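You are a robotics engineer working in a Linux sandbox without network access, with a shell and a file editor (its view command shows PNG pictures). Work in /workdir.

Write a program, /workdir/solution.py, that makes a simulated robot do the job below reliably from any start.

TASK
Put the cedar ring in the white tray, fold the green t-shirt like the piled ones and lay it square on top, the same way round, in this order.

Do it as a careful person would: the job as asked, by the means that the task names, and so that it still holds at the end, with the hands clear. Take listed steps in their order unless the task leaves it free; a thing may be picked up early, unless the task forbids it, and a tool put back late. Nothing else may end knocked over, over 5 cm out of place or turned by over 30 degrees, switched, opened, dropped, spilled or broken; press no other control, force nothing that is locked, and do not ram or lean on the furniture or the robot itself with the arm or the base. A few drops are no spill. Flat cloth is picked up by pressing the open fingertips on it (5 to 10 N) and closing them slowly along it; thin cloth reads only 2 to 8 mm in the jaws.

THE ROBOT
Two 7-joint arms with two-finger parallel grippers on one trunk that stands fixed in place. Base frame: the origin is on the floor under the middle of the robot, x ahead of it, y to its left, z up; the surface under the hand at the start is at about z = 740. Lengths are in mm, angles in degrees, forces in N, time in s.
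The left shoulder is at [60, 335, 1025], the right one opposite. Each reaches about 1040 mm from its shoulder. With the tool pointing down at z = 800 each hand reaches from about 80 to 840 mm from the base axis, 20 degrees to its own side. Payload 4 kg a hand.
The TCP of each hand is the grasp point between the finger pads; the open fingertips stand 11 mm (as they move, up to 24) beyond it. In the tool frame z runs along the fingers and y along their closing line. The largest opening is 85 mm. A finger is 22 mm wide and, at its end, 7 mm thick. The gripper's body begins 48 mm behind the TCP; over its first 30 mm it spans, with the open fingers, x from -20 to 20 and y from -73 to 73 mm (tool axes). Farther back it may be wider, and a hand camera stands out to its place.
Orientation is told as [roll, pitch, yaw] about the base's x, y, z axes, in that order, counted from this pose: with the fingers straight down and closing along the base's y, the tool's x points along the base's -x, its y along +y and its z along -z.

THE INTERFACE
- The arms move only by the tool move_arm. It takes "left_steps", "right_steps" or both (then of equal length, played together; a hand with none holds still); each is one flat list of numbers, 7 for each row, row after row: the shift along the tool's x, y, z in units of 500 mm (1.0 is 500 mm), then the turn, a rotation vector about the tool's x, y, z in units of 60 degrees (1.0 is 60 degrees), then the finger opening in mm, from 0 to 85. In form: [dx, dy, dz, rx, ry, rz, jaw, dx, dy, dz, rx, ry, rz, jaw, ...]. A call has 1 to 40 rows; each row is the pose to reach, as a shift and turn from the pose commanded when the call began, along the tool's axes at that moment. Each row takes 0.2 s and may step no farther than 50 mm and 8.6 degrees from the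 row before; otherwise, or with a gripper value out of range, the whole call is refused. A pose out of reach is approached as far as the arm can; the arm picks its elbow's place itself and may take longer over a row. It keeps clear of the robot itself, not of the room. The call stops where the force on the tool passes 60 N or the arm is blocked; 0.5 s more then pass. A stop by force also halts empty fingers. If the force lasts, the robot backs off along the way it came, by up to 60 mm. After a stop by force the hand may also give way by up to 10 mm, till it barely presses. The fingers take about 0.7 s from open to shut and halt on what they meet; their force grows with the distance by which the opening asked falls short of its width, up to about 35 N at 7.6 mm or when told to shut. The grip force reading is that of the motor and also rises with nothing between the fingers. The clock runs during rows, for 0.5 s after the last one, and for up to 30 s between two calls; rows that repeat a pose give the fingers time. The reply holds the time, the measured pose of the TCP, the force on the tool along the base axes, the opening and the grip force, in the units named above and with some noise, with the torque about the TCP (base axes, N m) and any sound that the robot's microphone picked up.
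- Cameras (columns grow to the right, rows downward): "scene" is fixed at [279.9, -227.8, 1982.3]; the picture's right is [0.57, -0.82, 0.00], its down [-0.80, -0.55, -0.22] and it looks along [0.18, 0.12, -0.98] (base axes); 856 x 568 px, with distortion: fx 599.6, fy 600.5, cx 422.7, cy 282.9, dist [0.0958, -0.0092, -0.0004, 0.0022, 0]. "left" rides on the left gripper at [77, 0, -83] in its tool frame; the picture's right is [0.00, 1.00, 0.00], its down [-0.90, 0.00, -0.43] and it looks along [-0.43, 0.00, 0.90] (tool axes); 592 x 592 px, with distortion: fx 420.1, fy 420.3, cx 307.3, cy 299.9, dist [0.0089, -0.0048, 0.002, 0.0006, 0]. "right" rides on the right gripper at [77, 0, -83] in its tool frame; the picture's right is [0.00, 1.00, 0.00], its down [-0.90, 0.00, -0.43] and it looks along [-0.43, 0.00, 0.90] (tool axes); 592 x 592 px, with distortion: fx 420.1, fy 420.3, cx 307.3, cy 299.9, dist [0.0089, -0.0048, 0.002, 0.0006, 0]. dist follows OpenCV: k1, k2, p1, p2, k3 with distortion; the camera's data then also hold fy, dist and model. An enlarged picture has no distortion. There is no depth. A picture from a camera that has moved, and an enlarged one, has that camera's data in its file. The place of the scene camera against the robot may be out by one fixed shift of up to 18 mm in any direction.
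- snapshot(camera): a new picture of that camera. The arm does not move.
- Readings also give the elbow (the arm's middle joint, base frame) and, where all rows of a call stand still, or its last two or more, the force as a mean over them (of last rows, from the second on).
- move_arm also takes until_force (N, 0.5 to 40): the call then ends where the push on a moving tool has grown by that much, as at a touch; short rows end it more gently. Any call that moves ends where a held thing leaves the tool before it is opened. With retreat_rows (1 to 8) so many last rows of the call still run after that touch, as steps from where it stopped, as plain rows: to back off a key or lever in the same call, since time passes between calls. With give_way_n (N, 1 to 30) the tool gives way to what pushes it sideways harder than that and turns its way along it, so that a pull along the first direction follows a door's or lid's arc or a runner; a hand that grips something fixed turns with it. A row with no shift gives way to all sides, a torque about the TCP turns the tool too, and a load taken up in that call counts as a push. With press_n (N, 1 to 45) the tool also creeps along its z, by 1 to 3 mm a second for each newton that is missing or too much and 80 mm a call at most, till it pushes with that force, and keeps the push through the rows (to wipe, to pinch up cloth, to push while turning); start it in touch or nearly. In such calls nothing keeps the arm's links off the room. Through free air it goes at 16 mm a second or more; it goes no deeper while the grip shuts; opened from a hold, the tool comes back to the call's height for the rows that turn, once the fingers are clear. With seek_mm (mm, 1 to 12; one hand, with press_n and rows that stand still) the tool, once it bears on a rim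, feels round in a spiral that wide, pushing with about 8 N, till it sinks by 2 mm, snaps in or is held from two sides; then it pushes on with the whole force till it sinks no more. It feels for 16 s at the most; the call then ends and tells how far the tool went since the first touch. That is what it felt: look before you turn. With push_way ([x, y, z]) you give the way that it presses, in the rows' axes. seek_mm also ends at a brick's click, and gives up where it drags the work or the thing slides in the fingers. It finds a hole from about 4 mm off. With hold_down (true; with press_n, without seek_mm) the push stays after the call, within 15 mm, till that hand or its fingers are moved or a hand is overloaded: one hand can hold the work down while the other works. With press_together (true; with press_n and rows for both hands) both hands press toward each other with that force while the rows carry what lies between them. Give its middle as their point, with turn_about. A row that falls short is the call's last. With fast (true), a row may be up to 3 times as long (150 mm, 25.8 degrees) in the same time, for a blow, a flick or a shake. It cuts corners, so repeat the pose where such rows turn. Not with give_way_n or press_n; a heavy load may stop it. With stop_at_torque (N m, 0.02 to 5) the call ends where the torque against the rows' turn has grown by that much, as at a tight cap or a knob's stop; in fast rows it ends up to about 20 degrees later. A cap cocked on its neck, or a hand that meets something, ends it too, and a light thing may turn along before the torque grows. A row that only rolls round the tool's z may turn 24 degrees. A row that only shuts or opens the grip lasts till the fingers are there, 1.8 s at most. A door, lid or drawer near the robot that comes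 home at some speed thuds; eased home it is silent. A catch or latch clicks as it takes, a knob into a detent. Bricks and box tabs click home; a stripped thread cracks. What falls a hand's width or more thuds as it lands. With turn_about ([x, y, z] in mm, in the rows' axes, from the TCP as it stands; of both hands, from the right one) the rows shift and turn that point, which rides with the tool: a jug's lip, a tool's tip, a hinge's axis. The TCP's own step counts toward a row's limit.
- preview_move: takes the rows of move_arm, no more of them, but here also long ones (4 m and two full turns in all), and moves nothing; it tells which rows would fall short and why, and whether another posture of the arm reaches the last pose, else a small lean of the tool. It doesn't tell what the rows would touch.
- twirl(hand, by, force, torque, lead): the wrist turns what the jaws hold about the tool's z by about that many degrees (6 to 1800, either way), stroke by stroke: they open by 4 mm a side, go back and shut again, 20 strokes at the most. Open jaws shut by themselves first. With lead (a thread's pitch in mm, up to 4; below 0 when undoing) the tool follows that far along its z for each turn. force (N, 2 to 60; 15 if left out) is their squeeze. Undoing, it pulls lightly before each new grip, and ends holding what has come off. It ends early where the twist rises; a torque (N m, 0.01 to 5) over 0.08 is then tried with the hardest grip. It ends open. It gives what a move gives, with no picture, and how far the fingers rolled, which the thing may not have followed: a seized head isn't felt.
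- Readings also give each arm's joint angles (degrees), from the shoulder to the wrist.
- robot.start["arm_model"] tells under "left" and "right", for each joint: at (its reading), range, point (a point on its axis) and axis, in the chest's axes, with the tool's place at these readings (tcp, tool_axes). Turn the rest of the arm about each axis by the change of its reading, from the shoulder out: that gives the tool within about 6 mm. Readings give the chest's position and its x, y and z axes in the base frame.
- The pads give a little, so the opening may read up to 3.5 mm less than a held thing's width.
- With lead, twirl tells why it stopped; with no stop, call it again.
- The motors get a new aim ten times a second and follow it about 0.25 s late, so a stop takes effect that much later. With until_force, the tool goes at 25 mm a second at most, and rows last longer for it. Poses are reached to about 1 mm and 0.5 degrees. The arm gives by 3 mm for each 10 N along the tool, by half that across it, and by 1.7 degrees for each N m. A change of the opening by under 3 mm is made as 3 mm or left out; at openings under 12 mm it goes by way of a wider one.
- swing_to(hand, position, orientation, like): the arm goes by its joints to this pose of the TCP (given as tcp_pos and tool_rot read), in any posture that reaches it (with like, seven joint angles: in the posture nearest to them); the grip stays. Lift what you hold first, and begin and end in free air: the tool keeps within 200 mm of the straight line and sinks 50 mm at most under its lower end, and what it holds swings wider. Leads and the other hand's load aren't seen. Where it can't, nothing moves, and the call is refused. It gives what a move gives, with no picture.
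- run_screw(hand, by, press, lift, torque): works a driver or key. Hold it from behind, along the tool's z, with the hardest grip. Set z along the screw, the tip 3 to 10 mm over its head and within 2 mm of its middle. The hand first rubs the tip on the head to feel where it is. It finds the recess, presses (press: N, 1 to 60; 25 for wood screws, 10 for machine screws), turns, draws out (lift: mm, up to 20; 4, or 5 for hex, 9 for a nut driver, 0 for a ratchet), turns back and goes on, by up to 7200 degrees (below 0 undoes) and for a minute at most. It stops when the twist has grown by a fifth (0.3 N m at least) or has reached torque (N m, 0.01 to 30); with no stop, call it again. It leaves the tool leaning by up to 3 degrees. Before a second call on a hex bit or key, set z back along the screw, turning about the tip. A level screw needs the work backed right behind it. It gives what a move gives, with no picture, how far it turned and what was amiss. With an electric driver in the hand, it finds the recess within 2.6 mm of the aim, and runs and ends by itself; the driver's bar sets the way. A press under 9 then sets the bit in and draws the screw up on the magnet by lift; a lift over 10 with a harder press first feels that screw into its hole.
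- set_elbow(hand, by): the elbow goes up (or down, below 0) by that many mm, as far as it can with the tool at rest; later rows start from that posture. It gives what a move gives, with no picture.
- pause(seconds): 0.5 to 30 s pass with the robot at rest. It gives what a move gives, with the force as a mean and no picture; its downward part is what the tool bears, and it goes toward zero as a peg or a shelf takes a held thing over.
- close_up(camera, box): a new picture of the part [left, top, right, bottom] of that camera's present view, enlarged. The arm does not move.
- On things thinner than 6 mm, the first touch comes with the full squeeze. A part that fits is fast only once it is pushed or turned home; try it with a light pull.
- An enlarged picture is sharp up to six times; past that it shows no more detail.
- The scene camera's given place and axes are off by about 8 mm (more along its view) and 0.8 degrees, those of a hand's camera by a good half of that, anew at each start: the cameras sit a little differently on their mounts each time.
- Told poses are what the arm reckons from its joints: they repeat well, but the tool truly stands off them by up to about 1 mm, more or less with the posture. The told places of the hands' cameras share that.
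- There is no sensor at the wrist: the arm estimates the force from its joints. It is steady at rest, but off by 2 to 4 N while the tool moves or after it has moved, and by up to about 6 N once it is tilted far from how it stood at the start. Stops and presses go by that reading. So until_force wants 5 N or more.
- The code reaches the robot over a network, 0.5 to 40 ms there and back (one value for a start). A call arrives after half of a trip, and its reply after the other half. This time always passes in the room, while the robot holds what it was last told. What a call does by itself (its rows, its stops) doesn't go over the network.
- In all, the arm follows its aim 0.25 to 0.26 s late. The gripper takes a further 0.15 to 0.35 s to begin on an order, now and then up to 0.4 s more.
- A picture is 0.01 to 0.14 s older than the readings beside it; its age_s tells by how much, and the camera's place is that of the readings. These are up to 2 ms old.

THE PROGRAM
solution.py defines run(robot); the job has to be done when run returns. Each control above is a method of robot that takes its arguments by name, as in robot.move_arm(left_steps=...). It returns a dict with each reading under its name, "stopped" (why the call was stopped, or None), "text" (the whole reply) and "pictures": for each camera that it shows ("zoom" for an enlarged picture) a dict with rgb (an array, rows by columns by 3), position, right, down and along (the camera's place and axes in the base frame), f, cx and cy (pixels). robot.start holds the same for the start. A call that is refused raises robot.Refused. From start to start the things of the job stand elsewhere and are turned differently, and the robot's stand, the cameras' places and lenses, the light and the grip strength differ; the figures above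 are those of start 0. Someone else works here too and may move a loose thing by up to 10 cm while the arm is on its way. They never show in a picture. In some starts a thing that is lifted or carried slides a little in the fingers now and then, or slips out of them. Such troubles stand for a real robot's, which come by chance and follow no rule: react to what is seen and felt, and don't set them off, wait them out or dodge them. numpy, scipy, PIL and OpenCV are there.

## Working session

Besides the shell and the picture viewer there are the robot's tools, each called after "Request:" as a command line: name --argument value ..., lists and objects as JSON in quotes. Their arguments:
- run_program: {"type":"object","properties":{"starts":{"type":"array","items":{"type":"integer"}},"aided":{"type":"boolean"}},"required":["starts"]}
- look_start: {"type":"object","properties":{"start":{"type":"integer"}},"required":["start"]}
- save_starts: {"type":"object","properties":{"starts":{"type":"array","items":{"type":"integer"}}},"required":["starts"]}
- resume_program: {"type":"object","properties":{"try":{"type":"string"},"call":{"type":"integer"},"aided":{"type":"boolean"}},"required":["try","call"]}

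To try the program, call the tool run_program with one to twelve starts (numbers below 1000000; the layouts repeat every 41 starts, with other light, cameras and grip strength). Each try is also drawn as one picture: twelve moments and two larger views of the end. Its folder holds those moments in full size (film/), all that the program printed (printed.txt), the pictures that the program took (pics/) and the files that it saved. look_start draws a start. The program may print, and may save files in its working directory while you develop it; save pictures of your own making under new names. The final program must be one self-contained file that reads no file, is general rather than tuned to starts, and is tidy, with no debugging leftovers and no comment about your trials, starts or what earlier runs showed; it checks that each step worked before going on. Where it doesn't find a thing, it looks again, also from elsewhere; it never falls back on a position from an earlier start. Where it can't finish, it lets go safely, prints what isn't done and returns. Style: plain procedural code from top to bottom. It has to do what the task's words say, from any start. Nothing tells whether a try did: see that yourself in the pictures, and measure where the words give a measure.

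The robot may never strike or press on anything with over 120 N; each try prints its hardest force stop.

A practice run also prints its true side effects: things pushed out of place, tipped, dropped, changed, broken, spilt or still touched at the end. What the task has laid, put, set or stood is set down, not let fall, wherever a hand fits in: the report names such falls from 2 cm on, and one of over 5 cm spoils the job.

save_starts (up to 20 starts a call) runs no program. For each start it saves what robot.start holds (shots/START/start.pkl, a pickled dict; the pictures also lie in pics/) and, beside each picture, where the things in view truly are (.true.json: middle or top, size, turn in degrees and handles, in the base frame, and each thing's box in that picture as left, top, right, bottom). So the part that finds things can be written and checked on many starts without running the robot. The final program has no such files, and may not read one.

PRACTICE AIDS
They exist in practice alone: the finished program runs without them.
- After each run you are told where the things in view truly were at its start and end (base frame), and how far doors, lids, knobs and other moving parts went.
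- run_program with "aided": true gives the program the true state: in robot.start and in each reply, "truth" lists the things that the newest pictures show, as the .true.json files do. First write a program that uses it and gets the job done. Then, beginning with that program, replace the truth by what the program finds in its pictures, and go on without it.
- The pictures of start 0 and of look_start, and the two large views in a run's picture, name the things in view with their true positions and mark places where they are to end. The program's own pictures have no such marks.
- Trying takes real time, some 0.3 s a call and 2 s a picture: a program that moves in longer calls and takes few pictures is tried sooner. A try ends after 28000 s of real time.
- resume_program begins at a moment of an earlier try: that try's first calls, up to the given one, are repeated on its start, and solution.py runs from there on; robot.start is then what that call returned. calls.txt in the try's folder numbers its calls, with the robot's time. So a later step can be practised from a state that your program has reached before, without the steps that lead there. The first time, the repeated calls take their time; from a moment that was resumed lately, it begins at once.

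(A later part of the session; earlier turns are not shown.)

```bash
cd /workdir; ls; ls dev runs; cat dev/lib.py dev/lib2.py dev/which.py
```

```text
dev
pics
runs
shots
solution.py
start0
dev:
e1.py
e2.py
e3.py
e4.py
e5.py
kin.py
lib.py
lib2.py
m0.png
m1.png
mont.py
ov.py
ov2.py
sheet.py
t.png
topview.py
which.py

runs:
002_start1
004_start13
005_start13
005_start26
005_start3
005_start8
006_start13
006_start3
006_start8
007_start13
008_start1
008_start13
008_start2
008_start23
008_start3
008_start5
008_start6
008_start8
import time
import numpy as np
import cv2
from scipy.spatial.transform import Rotation as Rot

HANDS = ("left", "right")
SIDE = {"left": 1.0, "right": -1.0}
DOWN = np.diag([-1.0, 1.0, -1.0])
UPPER_ARM, FOREARM, HAND_LENGTH, REACH = 420.8, 314.4, 309.5, 712.0
TABLE = 740.0
S = {}
T0 = time.time()


def log(*a):
    with open("log.txt", "a") as f:
        print("[%5.1f %4.0f]" % (S.get("t", 0), time.time() - T0), *[np.round(x, 1).tolist() if isinstance(x, (np.ndarray, float)) else x for x in a], file=f)


def unit(v):
    return np.asarray(v, float) / (np.linalg.norm(v) + 1e-9)


def heading(v):
    return np.degrees(np.arctan2(v[1], v[0]))


def way(angle):
    return np.array([np.cos(np.radians(angle)), np.sin(np.radians(angle))])


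def shoulder(hand):
    return np.array([60.0, 335.0 * SIDE[hand], 1025.0])


def tool_axes(yaw, lean):
    tip = Rot.from_rotvec([lean[1], -lean[0], 0.0], degrees=True)
    return (tip * Rot.from_euler("z", yaw, degrees=True)).as_matrix() @ DOWN


def posture(hand, p, R):
    """Bearing, shoulder, elbow and wrist angles of the elbow-up arm, and the wrist's distance."""
    d = p - HAND_LENGTH * R[:, 2] - shoulder(hand)
    far = np.linalg.norm(d)
    span = min(far, UPPER_ARM + FOREARM - 1)
    elbow = 180 - np.degrees(np.arccos(np.clip((UPPER_ARM ** 2 + FOREARM ** 2 - span ** 2) / (2 * UPPER_ARM * FOREARM), -1, 1)))
    upper = np.degrees(np.arccos(d[2] / far) - np.arccos(np.clip((UPPER_ARM ** 2 + span ** 2 - FOREARM ** 2) / (2 * UPPER_ARM * span), -1, 1)))
    slope = np.radians(upper + elbow)
    forearm = np.r_[np.sin(slope) * unit(d[:2]), np.cos(slope)]
    return heading(d), upper, elbow, np.degrees(np.arccos(np.clip(forearm @ R[:, 2], -1, 1))), far


def in_reach(hand, p, R):
    *_, wrist, far = posture(hand, p, R)
    return far <= REACH and wrist <= 110


def pose(hand, p, yaw=None, lean=None, jaw=None):
    """x, y, z, yaw, lean along x and y, jaw."""
    q = S[hand].copy()
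    if p is not None:
        q[:3] = p
    if yaw is not None:
        q[3] = yaw
    if lean is not None:
        q[4:6] = lean
    if jaw is not None:
        q[6] = jaw
    return q


def reachable(hand, q):
    """The pose, leaned away from the shoulder as far as the arm needs."""
    out = unit((q[:3] - shoulder(hand))[:2])
    q = q.copy()
    for _ in range(180):
        if in_reach(hand, q[:3], tool_axes(q[3], q[4:6])):
            break
        q[4:6] += 0.5 * out
    return q


def note(reply):
    S["last"] = reply
    S["t"] = reply.get("t", 0)
    for h in HANDS:
        R = Rot.from_euler("xyz", reply[h + "_tool_rot"], degrees=True).as_matrix() @ DOWN
        p = np.array(reply[h + "_tcp_pos"], float)
        lean = unit(R[:2, 2]) * np.degrees(np.arccos(np.clip(-R[2, 2], -1, 1)))
        flat = tool_axes(0.0, lean).T @ R
        out = heading(p - shoulder(h))
        centre = S[h][3] if h in S else out + 180 - SIDE[h] * reply[h + "_joint angles"][6]
        yaw = (-heading(flat[:2, 0]) - centre + 180) % 360 - 180 + centre
        S[h] = np.r_[p, yaw, lean, S[h][6] if h in S else (85.0 if reply[h + "_opening"] > 80 else reply[h + "_opening"] if reply[h + "_grasp_force"] < 1 else 0.0)]
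    for k in reply:
        if "out of reach" in k:
            log("!!", k, reply[k], [reply[h + "_joint angles"] for h in HANDS])
    if reply["stopped"]:
        log("stopped:", reply["stopped"])
    return reply


def begin(robot):
    S["robot"] = robot
    note(robot.start)


def row(hand, q):
    now = S[hand]
    R0 = tool_axes(now[3], now[4:6])
    turn = Rot.from_matrix(R0.T @ tool_axes(q[3], q[4:6])).as_rotvec(degrees=True)
    return [float(v) for v in np.r_[R0.T @ (q[:3] - now[:3]) / 500.0, turn / 60.0, np.clip(q[6], 0, 85)]]


def leg_rows(now, aim, step, turn, least, slow_jaw):
    """Rows from the poses now to the poses aim, for all hands together."""
    n = max([least] + [int(np.ceil(np.linalg.norm(aim[h][:3] - now[h][:3]) / step - 1e-6)) for h in aim])
    while True:
        rows = {h: [now[h]] + [reachable(h, now[h] + (aim[h] - now[h]) * k / n) for k in range(1, n + 1)] for h in aim}
        worst = max(np.degrees(Rot.from_matrix(tool_axes(a[3], a[4:6]).T @ tool_axes(b[3], b[4:6])).magnitude()) for h in aim for a, b in zip(rows[h], rows[h][1:]))
        if worst <= turn or n > 150:
            break
        n += 1
    for h in aim:
        for q in rows[h][1:]:
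            q[6] = q[6] if slow_jaw else aim[h][6]
    return {h: rows[h][1:] for h in aim}


def go(*legs, step=45.0, turn=8.0, **options):
    """Each leg: {hand: dict(p=, yaw=, lean=, jaw=)}, with step, rows and slow_jaw if wanted."""
    hands = [h for h in HANDS if any(h in leg for leg in legs)]
    now = {h: S[h].copy() for h in hands}
    path = {h: [] for h in hands}
    for leg in legs:
        aim = {h: now[h].copy() for h in hands}
        for h in hands:
            for key, part in (("p", slice(0, 3)), ("yaw", 3), ("lean", slice(4, 6)), ("jaw", 6)):
                if key in leg.get(h, {}):
                    aim[h][part] = leg[h][key]
            aim[h][:3] += leg.get(h, {}).get("by", 0.0) * np.ones(3) if np.isscalar(leg.get(h, {}).get("by", 0.0)) else np.array(leg[h]["by"], float)
        rows = leg_rows(now, aim, leg.get("step", step), turn, leg.get("rows", 1), leg.get("slow_jaw", False))
        for h in hands:
            path[h] += rows[h]
            now[h] = rows[h][-1]
    n = len(path[hands[0]])
    for i in range(0, n, 40):
        steps = {h + "_steps": [v for q in path[h][i:i + 40] for v in row(h, q)] for h in hands}
        for h in hands:
            S[h][[3, 6]] = path[h][min(i + 39, n - 1)][[3, 6]]
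        reply = note(S["robot"].move_arm(**steps, **options))
        if reply["stopped"]:
            break
    return reply


def swing(hand, p, yaw, lean=(0.0, 0.0)):
    q = reachable(hand, np.r_[p, yaw, lean, S[hand][6]])
    R = tool_axes(q[3], q[4:6])
    out, upper, elbow, wrist, _ = posture(hand, q[:3], R)
    like = [-SIDE[hand] * out, upper, 0.0, elbow, 0.0, wrist, SIDE[hand] * (180 + out - yaw)]
    angles = Rot.from_matrix(R @ DOWN.T).as_euler("xyz", degrees=True)
    reply = S["robot"].swing_to(hand=hand, position=[float(v) for v in q[:3]], orientation=[float(v) for v in angles], like=[float(v) for v in like])
    S[hand][3] = yaw
    note(reply)
    log("swing", hand, np.array(like), reply[hand + "_joint angles"])
    return reply


def brief(tag):
    r = S["last"]
    log(tag, *[x for h in HANDS for x in ("|" + h[0], S[h][:6], "F", r[h + "_force"], "jaw", r[h + "_opening"], r[h + "_grasp_force"], "ey", r[h + "_elbow"][1])])


def truth(r, name):
    for x in r.get("truth", []):
        if x["name"] == name:
            return x


def tee(r):
    g = truth(r, "green t-shirt")
    if g:
        log("  tee", np.array(g["own_corners"]).astype(int), "neck", g["neck"], "open", g["lies_open"], "top", g["top_z"])
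    return g


def look(cam):
    r = S["robot"].snapshot(camera=cam)
    return r["pictures"][cam], tee(r)


def tip_len(jaw):
    return 24.0 - 13.0 * (jaw / 85.0) ** 2


def grip_pose(hand, xy, closing, z=TABLE):
    """Yaw and lean for fingers that close along the heading closing, or as near to it as the reach allows."""
    p = np.r_[xy, z + 22.0]
    out = heading(p - shoulder(hand))
    wanted = (closing + 90 - out - 90) % 180 + 90 + out
    for share in np.linspace(0, 1, 7):
        yaw = wanted + share * (out + 180 - wanted)
        for lean in np.arange(0, 12 + 30 * share, 2.0):
            if in_reach(hand, p + [0, 0, 10], tool_axes(yaw, -lean * way(yaw))):
                return yaw, -lean * way(yaw)
    return None


def pinch(targets, jaw=45.0, z=TABLE, press=7.0, rows=6, mode="press"):
    """targets: {hand: (xy, closing heading)}"""
    aims = {}
    for h, (xy, closing) in targets.items():
        yaw, lean = grip_pose(h, xy, closing, z)
        aims[h] = (np.r_[xy, z], yaw, lean)
    def at(h, j, up):
        tip, yaw, lean = aims[h]
        R = tool_axes(yaw, lean)
        return dict(p=tip - tip_len(j) * R[:, 2] + [0, 0, up + 11 * abs(R[2, 0])], yaw=yaw, lean=lean, jaw=j)
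    go({h: at(h, jaw, 120) for h in aims}, {h: at(h, jaw, 12) for h in aims})
    brief("above")
    if mode == "press":
        for h in aims:
            go({h: dict(by=[0, 0, -20])}, step=4, until_force=5)
            brief("touch")
            go({h: {}}, {h: dict(jaw=0), "rows": rows, "slow_jaw": True}, {h: {}, "rows": 2}, press_n=press)
            brief("shut")
    else:
        go({**{h: at(h, jaw, press) for h in aims}, "step": 5}, {**{h: {} for h in aims}, "rows": 2})
        brief("touch")
        go(*[{h: at(h, j, press) for h in aims} for j in np.linspace(jaw, 0, rows + 1)[1:]], {**{h: {} for h in aims}, "rows": 2})
        brief("shut")


def green(rgb):
    f = cv2.GaussianBlur(rgb, (0, 0), 1.0).astype(np.float32)
    return (f[..., 1] > 1.12 * f[..., 0] + 2) & (f[..., 1] > 1.08 * f[..., 2] + 2)


def project(pic, P):
    d = P - pic["position"]
    z = d @ pic["along"]
    x, y = d @ pic["right"] / z, d @ pic["down"] / z
    k1, k2, p1, p2, k3 = pic["dist"] if pic.get("dist") is not None else np.zeros(5)
    r2 = x * x + y * y
    g = 1 + k1 * r2 + k2 * r2 * r2 + k3 * r2 ** 3
    return np.stack([pic["cx"] + pic["f"] * (x * g + 2 * p1 * x * y + p2 * (r2 + 2 * x * x)), pic["cy"] + pic.get("fy", pic["f"]) * (y * g + p1 * (r2 + 2 * y * y) + 2 * p2 * x * y)], -1)


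RES = 2.0
HALF = np.array([[0, 0], [0, 158], [248, 160], [245, 200], [315, 238], [395, 137], [430, 60], [438, 52], [427, 30], [425, 0]], float)
OUTLINE = np.vstack([HALF[1:], HALF[-2:0:-1] * [1, -1]])


def grid(o):
    X, Y = np.meshgrid(np.arange(280, 900, RES) + o[0], np.arange(-420, 620, RES) + o[1], indexing="ij")
    return np.stack([X, Y], -1)


def flat_view(pic, G, z):
    uv = project(pic, np.dstack([G, np.full(G.shape[:2], z)])).astype(np.float32)
    return cv2.remap(pic["rgb"], uv[..., 0], uv[..., 1], cv2.INTER_LINEAR)


def shirt_outline(pic, o, z=744.0):
    G = grid(o)
    m = cv2.morphologyEx(green(flat_view(pic, G, z)).astype(np.uint8), cv2.MORPH_OPEN, np.ones((2, 2)))
    cs, _ = cv2.findContours(m, cv2.RETR_EXTERNAL, cv2.CHAIN_APPROX_NONE)
    c = max(cs, key=cv2.contourArea)[:, 0]
    return G[c[:, 1], c[:, 0]]


def resample(poly, step):
    closed = np.vstack([poly, poly[:1]])
    s = np.r_[0, np.cumsum(np.linalg.norm(np.diff(closed, axis=0), axis=1))]
    t = np.arange(0, s[-1], step)
    return np.stack([np.interp(t, s, closed[:, k]) for k in range(2)], -1)


def fit_flat(contour):
    from scipy.spatial import cKDTree
    model = resample(OUTLINE, 6.0)
    pts = resample(contour, 2.0)
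    tree = cKDTree(pts)
    best = None
    for a in range(0, 360, 30):
        R = np.array([way(a), way(a + 90)])
        t = pts.mean(0) - model.mean(0) @ R
        for it in range(30):
            P = model @ R + t
            d, i = tree.query(P)
            w = 1 / (1 + (d / max(4.0, 40 - 2 * it)) ** 2)
            mp, mq = np.average(model, 0, w), np.average(pts[i], 0, w)
            H = ((model - mp) * w[:, None]).T @ (pts[i] - mq)
            a2 = np.degrees(np.arctan2(H[0, 1] - H[1, 0], H[0, 0] + H[1, 1]))
            R = np.array([way(a2), way(a2 + 90)])
            t = mq - mp @ R
        cost = np.minimum(d, 25).mean()
        if best is None or cost < best[0]:
            best = (cost, t, R)
    return best


def view(o, hand="left"):
    other = "right" if hand == "left" else "left"
    go({other: dict(p=[400, SIDE[other] * 330, 1080], yaw=180, lean=[0, 0], jaw=85), hand: dict(p=o + [400, 0, 1250], yaw=180, lean=[25.4, 0], jaw=85)})
    return look(hand)


def tip_pose(tip, yaw, lean, jaw, up=0.0):
    R = tool_axes(yaw, lean)
    return dict(p=np.r_[tip[:2], tip[2] if len(tip) > 2 else TABLE] - tip_len(jaw) * R[:, 2] + [0, 0, up + 11 * abs(R[2, 0])], yaw=yaw, lean=np.array(lean, float), jaw=jaw)


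def pinch2(aims, jaw=36.0, up=0.0, steps=(24, 13, 0), clear=120):
    """aims: {hand: (xy, yaw, lean)}"""
    def at(j, u):
        return {h: tip_pose(*aims[h], j, u) for h in aims}
    go(at(jaw, clear), at(jaw, 12), {**at(jaw, up), "step": 5}, {**at(jaw, up), "rows": 1})
    brief("touch")
    go(*[at(j, up) for j in steps], {**at(0, up), "rows": 1})
    brief("shut")


def radial(hand, xy, amount):
    return amount * unit(np.asarray(xy[:2]) - shoulder(hand)[:2])


def let_go(hands, jaw=30, up=100):
    go({**{h: dict(jaw=jaw) for h in hands}, "rows": 2}, {**{h: dict(by=[0, 0, 30]) for h in hands}, "step": 15}, {h: dict(by=[0, 0, up]) for h in hands})


def which(start):
    d = {(523, 148): 0, (413, 203): 1, (431, 160): 2, (491, 390): 3, (466, 420): 4, (435, 326): 5, (444, 122): 6, (427, 336): 7, (494, 360): 8, (404, 219): 9, (441, 318): 10, (417, 194): 11, (407, 213): 12, (502, 209): 13, (414, 199): 14, (438, 141): 15, (516, 383): 16, (450, 429): 17, (447, 310): 18, (438, 137): 19, (500, 406): 20, (430, 332): 21, (426, 173): 22, (459, 292): 23, (486, 242): 24, (481, 253): 25, (492, 232): 26, (428, 168): 27, (411, 206): 28, (408, 212): 29, (421, 185): 30, (424, 177): 31, (508, 192): 32, (409, 209): 33, (499, 379): 34, (402, 223): 35, (530, 324): 36, (415, 197): 37, (417, 193): 38, (424, 181): 39}
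    p = start["left_tcp_pos"]
    return d[min(d, key=lambda k: abs(k[0] - p[0]) + abs(k[1] - p[1]))]
```

```bash
cd /workdir; cat dev/e5.py; cat dev/kin.py dev/topview.py dev/mont.py dev/sheet.py
```

```text
V = {}


def home():
    for h in ("right", "left"):
        swing(h, [400, SIDE[h] * 330, 1080], 180)


def one_drag(o, tip, c):
    d = unit(tip - c)
    h = "left" if d[1] > 0 else "right"
    xy = tip - 12 * d
    pinch2({h: (xy, *grip_pose(h, xy, heading(d)))}, jaw=40, steps=V["steps"])
    s = SIDE[h]
    go({h: dict(by=[0, 0, 200])}, {h: dict(p=o + [540, -s * 110, 1230], yaw=180)}, {h: dict(p=o + [540, -s * 60, 1050])}, {h: dict(p=o + [540, s * 220, 780], lean=[0, 0])})
    let_go([h], 40)


def two_lay(o, a, b, c):
    if a[1] < b[1]:
        a, b = b, a
    pts = {"left": a + 12 * unit(c - a), "right": b + 12 * unit(c - b)}
    go({"left": dict(p=[*(a + [0, 50]), 1000], lean=[0, 0]), "right": dict(p=[*(b - [0, 50]), 1000], lean=[0, 0])})
    pinch2({h: (pts[h], *grip_pose(h, pts[h], heading(c - pts[h]))) for h in HANDS}, jaw=40, steps=V["steps"])
    gap = np.linalg.norm(a - b) - 30
    m = o + [480, 0, 1170]
    go({h: dict(by=[0, 0, 100]) for h in HANDS}, {h: dict(p=m + [0, SIDE[h] * gap / 2, 0], yaw=180, lean=[20, 0]) for h in HANDS})
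    go({h: dict(by=[0, SIDE[h] * 150, 0]) for h in HANDS}, step=10, until_force=5)
    brief("taut")
    half = np.linalg.norm(S["left"][:3] - S["right"][:3]) / 2 - 6
    def both(x, z, **k):
        return {h: dict(p=o + [x, SIDE[h] * half, z], **k) for h in HANDS}
    go(both(400, 1110, lean=[0, 0]), both(680, 810), both(740, 775), step=40)
    let_go(HANDS, 40)


def hem_lay(o, a, b, c, face_up):
    if a[1] < b[1]:
        a, b = b, a
    d = unit(a - b)
    inward = np.array([d[1], -d[0]]); inward *= np.sign(inward @ (c - a))
    side_in, hem_in, kind = V["hem"]
    pts = {"left": a - side_in * d + hem_in * inward, "right": b + side_in * d + hem_in * inward}
    closing = {h: heading({"axis": inward, "hem": d, "diag": inward - SIDE[h] * d}[kind]) for h in HANDS}
    go({"left": dict(p=[*a, 1000], lean=[0, 0]), "right": dict(p=[*(b - [0, 100]), 1000], lean=[0, 0])})
    n = inward if face_up else -inward
    turn = (-90 - heading(n) + 180) % 360 - 180
    aims = {}
    for h in HANDS:
        yaw, lean = grip_pose(h, pts[h], closing[h])
        if kind == "axis":
            yaw = (yaw + turn - 90) % 180 + 90 - turn
        aims[h] = (pts[h], yaw, lean)
    pinch2(aims, jaw=30, steps=V["steps"])
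    gap = np.linalg.norm(pts["left"] - pts["right"])
    yaw0 = {h: S[h][3] for h in HANDS}
    def pair(m, ang, half, lean):
        dd = way(heading(d) + ang)
        out = {}
        for h in HANDS:
            p = m + np.r_[SIDE[h] * half * dd, 0]
            out[h] = dict(p=p, yaw=yaw0[h] + ang, lean=radial(h, p, lean))
        return out
    m0 = np.r_[(pts["left"] + pts["right"]) / 2, 860]
    m1 = o + [560, 60, 1230]
    go(pair(m0, 0, gap / 2, 0), pair(m1, 0, gap / 2, 30), *[pair(m1 + np.array([0, 160, 0]) * f, turn * f, gap / 2, 30) for f in (0.25, 0.5, 0.75, 1)])
    brief("turned")
    go(pair(o + [560, 230, 1180], turn, gap / 2, 30), pair(o + [560, -130, 830], turn, gap / 2, 20), pair(o + [560, -230, 775 + V["high"]], turn, gap / 2, 20), step=35)
    brief("laid")
    let_go(HANDS)


def side_fold(o, side, contour, t, R):
    loc = (contour - t) @ R.T
    sl = loc[(loc[:, 0] > 230)]
    tip = sl[np.argmax(sl @ [0.2, side])]
    corner = loc[np.argmax(loc @ [-1, side])]
    pts = [corner + [15, -side * 8], tip - [2, side * 10]]
    world = [p @ R + t for p in pts]
    order = HANDS if world[0][1] > world[1][1] else HANDS[::-1]
    aims = {h: (w, *grip_pose(h, w, heading(R[1]))) for h, w in zip(order, world)}
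    log("fold", side, pts)
    pinch2(aims, jaw=30, steps=V["steps"])
    legs = []
    for f in np.linspace(0, 1, 9)[1:]:
        leg = {}
        for h, p in zip(order, pts):
            r = abs(p[1]) - 94.5 - V["short"] / 2
            y = p[1] - side * r * (1 - np.cos(np.pi * f))
            xy = np.array([p[0], y]) @ R + t
            leg[h] = tip_pose(xy, aims[h][1], aims[h][2] * (1 - f), 0.0, 0.75 * r * np.sin(np.pi * f) + 14 * f)
        legs.append(leg)
    go(*legs, step=25)
    brief("folded")
    let_go(HANDS)


def half_fold(o, contour, t, R):
    loc = (contour - t) @ R.T
    cs = [loc[np.argmax(loc @ [-1, s])] + [8, -s * 16] for s in (1, -1)]
    world = [p @ R + t for p in cs]
    order = HANDS if world[0][0] > world[1][0] else HANDS[::-1]
    aims = {h: (w, *grip_pose(h, w, heading(R[0]))) for h, w in zip(order, world)}
    log("half", cs, aims)
    pinch2(aims, jaw=34, steps=V["steps"])
    legs = []
    for f in np.linspace(0, 1, 11)[1:]:
        leg = {}
        for h, p in zip(order, cs):
            r = (385 - p[0]) / 2
            xy = np.array([p[0] + r * (1 - np.cos(np.pi * f)), p[1]]) @ R + t
            leg[h] = tip_pose(xy, aims[h][1], aims[h][2] * (1 - f) + f * radial(h, xy, 30 if h == "right" else 0), 0.0, 0.75 * r * np.sin(np.pi * f) + 25 * f)
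        legs.append(leg)
    go(*legs, step=30)
    brief("halved")
    let_go(HANDS)


def transfer(o, contour, t, R):
    loc = (contour - t) @ R.T
    mid = loc[np.abs(loc[:, 1]) < 40]
    edge = np.median(mid[mid[:, 0] < 320, 0])
    part = loc[loc[:, 0] < edge + 100]
    xy = np.array([edge + 14, (part[:, 1].min() + part[:, 1].max()) / 2]) @ R + t
    go({"right": dict(p=[400, -400, 1080], yaw=180, lean=[0, 0])})
    yaw, lean = grip_pose("left", xy, heading(R[0]))
    pinch2({"left": (xy, yaw, lean)}, jaw=44, steps=V["steps"])
    turn = (0 - heading(-R[0]) + 180) % 360 - 180
    go({"left": dict(p=np.r_[xy + 70 * R[0], 900])}, {"left": dict(p=np.r_[xy + 130 * R[0], 1090])}, {"left": dict(p=o + [590, 460, 1090], yaw=yaw + turn, lean=[0, 0])}, {"left": {}, "rows": 4}, step=30)
    look("scene")
    go({"left": dict(p=o + [595, 460, 1020])}, {"left": dict(p=o + [440, 460, 860])}, {"left": dict(p=o + [386, 460, 812])}, step=20)
    brief("placed")
    let_go(["left"], 40)
    go({"left": dict(p=o + [440, 440, 1050], yaw=180, lean=[25, 0], jaw=85)})
    look("left")


def run(robot):
    begin(robot)
    s = which(robot.start)
    V.update({
        13: dict(hem=(15, 7, "axis"), high=0, steps=(14, 0), short=30),
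        1: dict(hem=(15, 7, "axis"), high=50, steps=(0,), short=30),
        2: dict(hem=(10, 5, "hem"), high=0, steps=(14, 0), short=30),
        5: dict(hem=(10, 5, "hem"), high=50, steps=(0,), short=30),
        6: dict(hem=(9, 9, "diag"), high=0, steps=(0,), short=20),
        3: dict(hem=(9, 9, "diag"), high=50, steps=(14, 0), short=20),
        8: dict(hem=(15, 7, "axis"), high=25, steps=(0,), short=20),
        23: dict(hem=(15, 3, "axis"), high=0, steps=(14, 0), short=20)}[s])
    g = tee(robot.start)
    o = np.array(truth(robot.start, "tee tray")["top"]) - [717, -460, 744]
    home()
    one_drag(o, np.array(g["own_corners"])[2, :2], np.array(g["centre"][:2]))
    pic, g = view(o)
    oc = np.array(g["own_corners"])[:, :2]
    two_lay(o, oc[2], oc[3], np.array(g["centre"][:2]))
    pic, g = view(o)
    oc = np.array(g["own_corners"])[:, :2]
    c = np.array(g["centre"][:2])
    e, f = oc[1] - oc[0], c - oc[0]
    face_up = e[0] * f[1] - e[1] * f[0] > 0
    log("face_up", face_up)
    hem_lay(o, oc[0], oc[1], c, face_up)
    pic, g = view(o)
    contour = shirt_outline(pic, o)
    cost, t, R = fit_flat(contour)
    log("fit", cost, t, heading(R[0]))
    if cost > 12:
        return
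    for side in (1, -1):
        side_fold(o, side, contour, t, R)
    pic, g = view(o)
    half_fold(o, shirt_outline(pic, o), t, R)
    pic, g = view(o)
    transfer(o, shirt_outline(pic, o), t, R)
import numpy as np, pickle
from scipy.spatial.transform import Rotation as Rot
from scipy.optimize import least_squares
DOWN=np.diag([-1.,1,-1])
def rot(r=0,p=0,y=0): return Rot.from_euler('xyz',[r,p,y],degrees=True).as_matrix()@DOWN
st=pickle.load(open('/workdir/shots/0/start.pkl','rb'))
CH=np.array([0,0,1024.8])
def fk(h,q,allp=False):
    m=st['arm_model'][h]; R=np.eye(3); t=np.zeros(3); pts=[]
    for a,p,q0,qi in zip(m['axis'],m['point'],m['at'],q):
        a=np.array(a)/np.linalg.norm(a); p=np.array(p)
        pts.append(R@p+t+CH)
        Ri=Rot.from_rotvec(a*np.radians(qi-q0)).as_matrix()
        t=R@(p-Ri@p)+t; R=R@Ri
    P=R@np.array(m['tcp'])+t+CH; RR=R@np.array(m['tool_axes']).T
    return (P,RR,pts) if allp else (P,RR)
def ik(h,p,R,q0=None):
    m=st['arm_model'][h]; rg=np.array(m['range'])
    q0=np.array(m['at'] if q0 is None else q0,float)
    def f(q):
        P,RR=fk(h,q)
        return np.r_[P-p,Rot.from_matrix(RR@R.T).as_rotvec()*300,(q-q0)*0.01]
    r=least_squares(f,np.clip(q0,rg[:,0]+1e-3,rg[:,1]-1e-3),bounds=(rg[:,0],rg[:,1]))
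    return r.x,np.linalg.norm(r.fun[:6])
if __name__=='__main__':
    for h in ['left','right']:
        P,R,pts=fk(h,st['arm_model'][h]['at'],True)
        print(h,P,[np.round(np.linalg.norm(pts[i+1]-pts[i]),1) for i in range(6)],np.linalg.norm(pts[5]-P),np.linalg.norm(pts[3]-pts[1]),np.linalg.norm(pts[5]-pts[3]))
        print(np.round(fk(h,[0,0,0,0,0,0,0],True)[2]),np.round(fk(h,[0,0,0,0,0,0,0],True)[1],2))
import numpy as np, cv2, json, sys
def load(path):
    d=json.load(open(path.replace('.png','.json')))
    d={k:(np.array(v,float) if isinstance(v,list) else v) for k,v in d.items()}
    d['rgb']=cv2.imread(path)[:,:,::-1].copy()
    return d
def project(pic,P):
    d=P-pic['position']; z=d@pic['along']; x=d@pic['right']/z; y=d@pic['down']/z
    k1,k2,p1,p2,k3=pic.get('dist',np.zeros(5)) if pic.get('dist') is not None else np.zeros(5)
    r2=x*x+y*y; g=1+k1*r2+k2*r2*r2+k3*r2**3
    return np.stack([pic['cx']+pic['f']*(x*g+2*p1*x*y+p2*(r2+2*x*x)),pic['cy']+pic.get('fy',pic['f'])*(y*g+p1*(r2+2*y*y)+2*p2*x*y)],-1)
def top(pic,x0,x1,y0,y1,z=740,res=1.0):
    X,Y=np.meshgrid(np.arange(x1,x0,-res),np.arange(y1,y0,-res),indexing='ij')
    uv=project(pic,np.stack([X,Y,np.full_like(X,z)],-1).astype(float)).astype(np.float32)
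    return cv2.remap(pic['rgb'],uv[...,0],uv[...,1],cv2.INTER_CUBIC)
def grid(im,x1,y1,res,stepmm=100):
    im=im.copy()
    for r in range(im.shape[0]):
        x=x1-r*res
        if abs(x/stepmm-round(x/stepmm))*stepmm<res/2+1e-6: im[r,::4]=(255,0,0); cv2.putText(im,str(int(round(x))),(0,r),0,0.4,(255,255,0),1)
    for c in range(im.shape[1]):
        y=y1-c*res
        if abs(y/stepmm-round(y/stepmm))*stepmm<res/2+1e-6: im[::4,c]=(255,0,0); cv2.putText(im,str(int(round(y))),(c,10),0,0.4,(255,255,0),1)
    return im
if __name__=='__main__':
    p=load('shots/37/pics/000_scene.png')
    im=grid(top(p,200.,1150.,-750.,750.,740,1.25),1150,750,1.25)
    cv2.imwrite('dev/t.png',im[:,:,::-1])
import sys,cv2,numpy as np,glob
def mont(files,out,cols=3,w=None,labels=None):
    ims=[cv2.imread(f) if isinstance(f,str) else f for f in files]
    w=w or ims[0].shape[1]
    ims=[cv2.resize(i,(w,int(i.shape[0]*w/i.shape[1])),interpolation=cv2.INTER_AREA) for i in ims]
    h=max(i.shape[0] for i in ims)
    ims=[cv2.copyMakeBorder(i,0,h-i.shape[0],0,0,0) for i in ims]
    for k,(i,f) in enumerate(zip(ims,files)):
        l=labels[k] if labels else (f.replace('runs/','').replace('/pics','').replace('.png','').replace('start','s') if isinstance(f,str) else str(k))
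        cv2.putText(i,l,(3,12),0,0.42,(0,0,0),3); cv2.putText(i,l,(3,12),0,0.42,(0,255,255),1)
    while len(ims)%cols: ims.append(np.zeros_like(ims[0]))
    cv2.imwrite(out,np.vstack([np.hstack(ims[r:r+cols]) for r in range(0,len(ims),cols)]))
if __name__=='__main__':
    mont(sys.argv[3:],'/workdir/dev/t.png',int(sys.argv[1]),int(sys.argv[2]))
import sys,glob,cv2,numpy as np,re
sys.path.insert(0,'/workdir/dev')
from mont import mont
run=sys.argv[1]; w=int(sys.argv[2]); sel=sys.argv[3].split(',') if len(sys.argv)>3 and sys.argv[3]!='-' else None
lo,hi=(int(sys.argv[4]),int(sys.argv[5])) if len(sys.argv)>5 else (0,99)
rows=[]
for d in sorted(glob.glob(f'/workdir/runs/{run}_start*'),key=lambda d:int(d.split('start')[-1])):
    if sel and d.split('start')[-1] not in sel: continue
    fs=[f for f in sorted(glob.glob(d+'/pics/*_left.png')+glob.glob(d+'/pics/*_right.png')) if '000_' not in f]
    fs=fs[lo:hi] if hi else fs[lo:]
    rows.append([(cv2.imread(f)[0:400,30:562],d.split('start')[-1]+':'+f.split('/')[-1][:5]) for f in fs])
n=max(map(len,rows)); ims=[];ls=[]
for r in rows:
    r=r+[(np.zeros((400,532,3),np.uint8),'')]*(n-len(r)); ims+=[x[0] for x in r]; ls+=[x[1] for x in r]
mont(ims,'/workdir/dev/t.png',n,w,ls)
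```

View /workdir/start0/pics/000_scene.png

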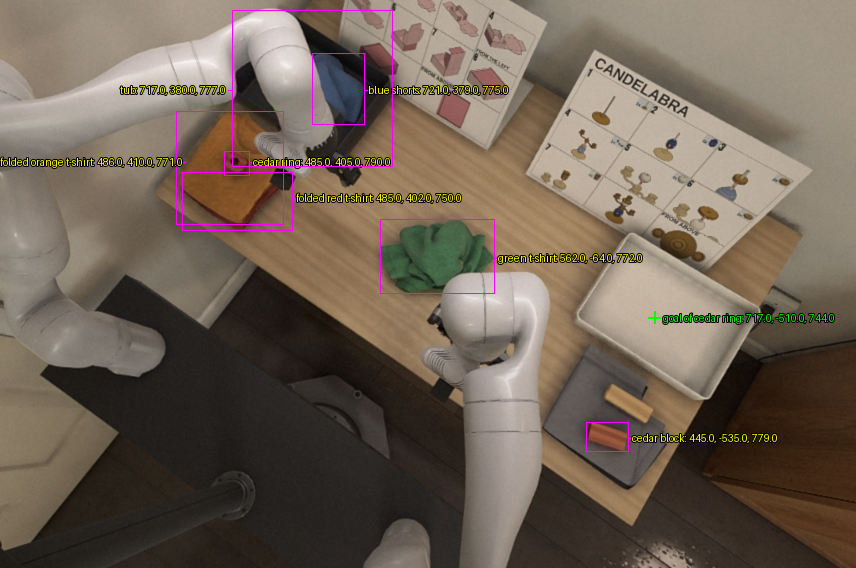

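```bash
cd /workdir; python dev/sheet.py 008 230; ls runs/008_start13 runs/008_start13/pics; cat shots/13/pics/000_scene.true.json 2>/dev/null | head -c 5000; ls shots/13 shots/13/pics
```

```text
runs/008_start13:
calls.txt
film
film.png
log.txt
pics
printed.txt
solution.py

runs/008_start13/pics:
000_left.json
000_left.png
000_right.json
000_right.png
000_scene.json
000_scene.png
013_left.json
013_left.png
026_left.json
026_left.png
039_left.json
039_left.png
053_left.json
053_left.png
060_left.json
060_left.png
067_scene.json
067_scene.png
071_left.json
071_left.png
{"time_s": 0.0, "things": [{"name": "cedar ring", "centre": [485.0, 455.0, 790.0], "size": [48.0, 48.0, 16.0], "yaw": -81.0, "tilt": 0, "foot_top_z": [782.0, 798.0], "box": [624, 429, 654, 458]}, {"name": "tee tray", "top": [717.0, -460.0, 744.0], "size": [284.0, 212.0], "yaw": -90.0}, {"name": "green t-shirt", "centre": [568.0, 4.0, 772.0], "corners": [[666.0, -40.0, 742.0], [497.0, 104.0, 744.0], [467.0, 55.0, 744.0], [616.0, -113.0, 748.0]], "top_z": 851.0, "own_corners": [[489.0, 0.0, 741.0], [561.0, 9.0, 741.0], [617.0, -94.0, 741.0], [513.0, 81.0, 741.0]], "lies_open": 0.2, "neck": [652.0, -18.0, 745.0], "box": [350, 301, 472, 384]}, {"name": "folded orange t-shirt", "centre": [486.0, 460.0, 771.0], "size": [189.0, 229.0, 21.0], "yaw": -89.0, "tilt": 0, "foot_top_z": [761.0, 782.0], "box": [568, 373, 706, 519]}, {"name": "folded red t-shirt", "centre": [485.0, 452.0, 750.0], "size": [189.0, 229.0, 21.0], "yaw": -91.0, "tilt": 0, "foot_top_z": [738.0, 762.0], "box": [564, 371, 659, 511]}, {"name": "blue shorts", "centre": [721.0, 430.0, 775.0], "corners": [[818.0, 453.0, 752.0], [698.0, 543.0, 755.0], [616.0, 386.0, 756.0], [716.0, 318.0, 746.0]], "top_z": 850.0, "own_corners": [[672.0, 446.0, 745.0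], [714.0, 330.0, 745.0], [755.0, 379.0, 745.0], [752.0, 423.0, 745.0]], "lies_open": 0.26, "neck": [815.0, 459.0, 749.0], "box": [493, 474, 619, 573]}, {"name": "tub", "centre": [717.0, 430.0, 777.0], "size": [290.0, 218.0, 75.0], "yaw": -90.0, "tilt": 0, "foot_top_z": [740.0, 815.0], "box": [458, 446, 670, 575]}]}shots/13:
pics
start.pkl

shots/13/pics:
000_left.json
000_left.png
000_left.true.json
000_right.json
000_right.png
000_right.true.json
000_scene.json
000_scene.png
000_scene.true.json
```

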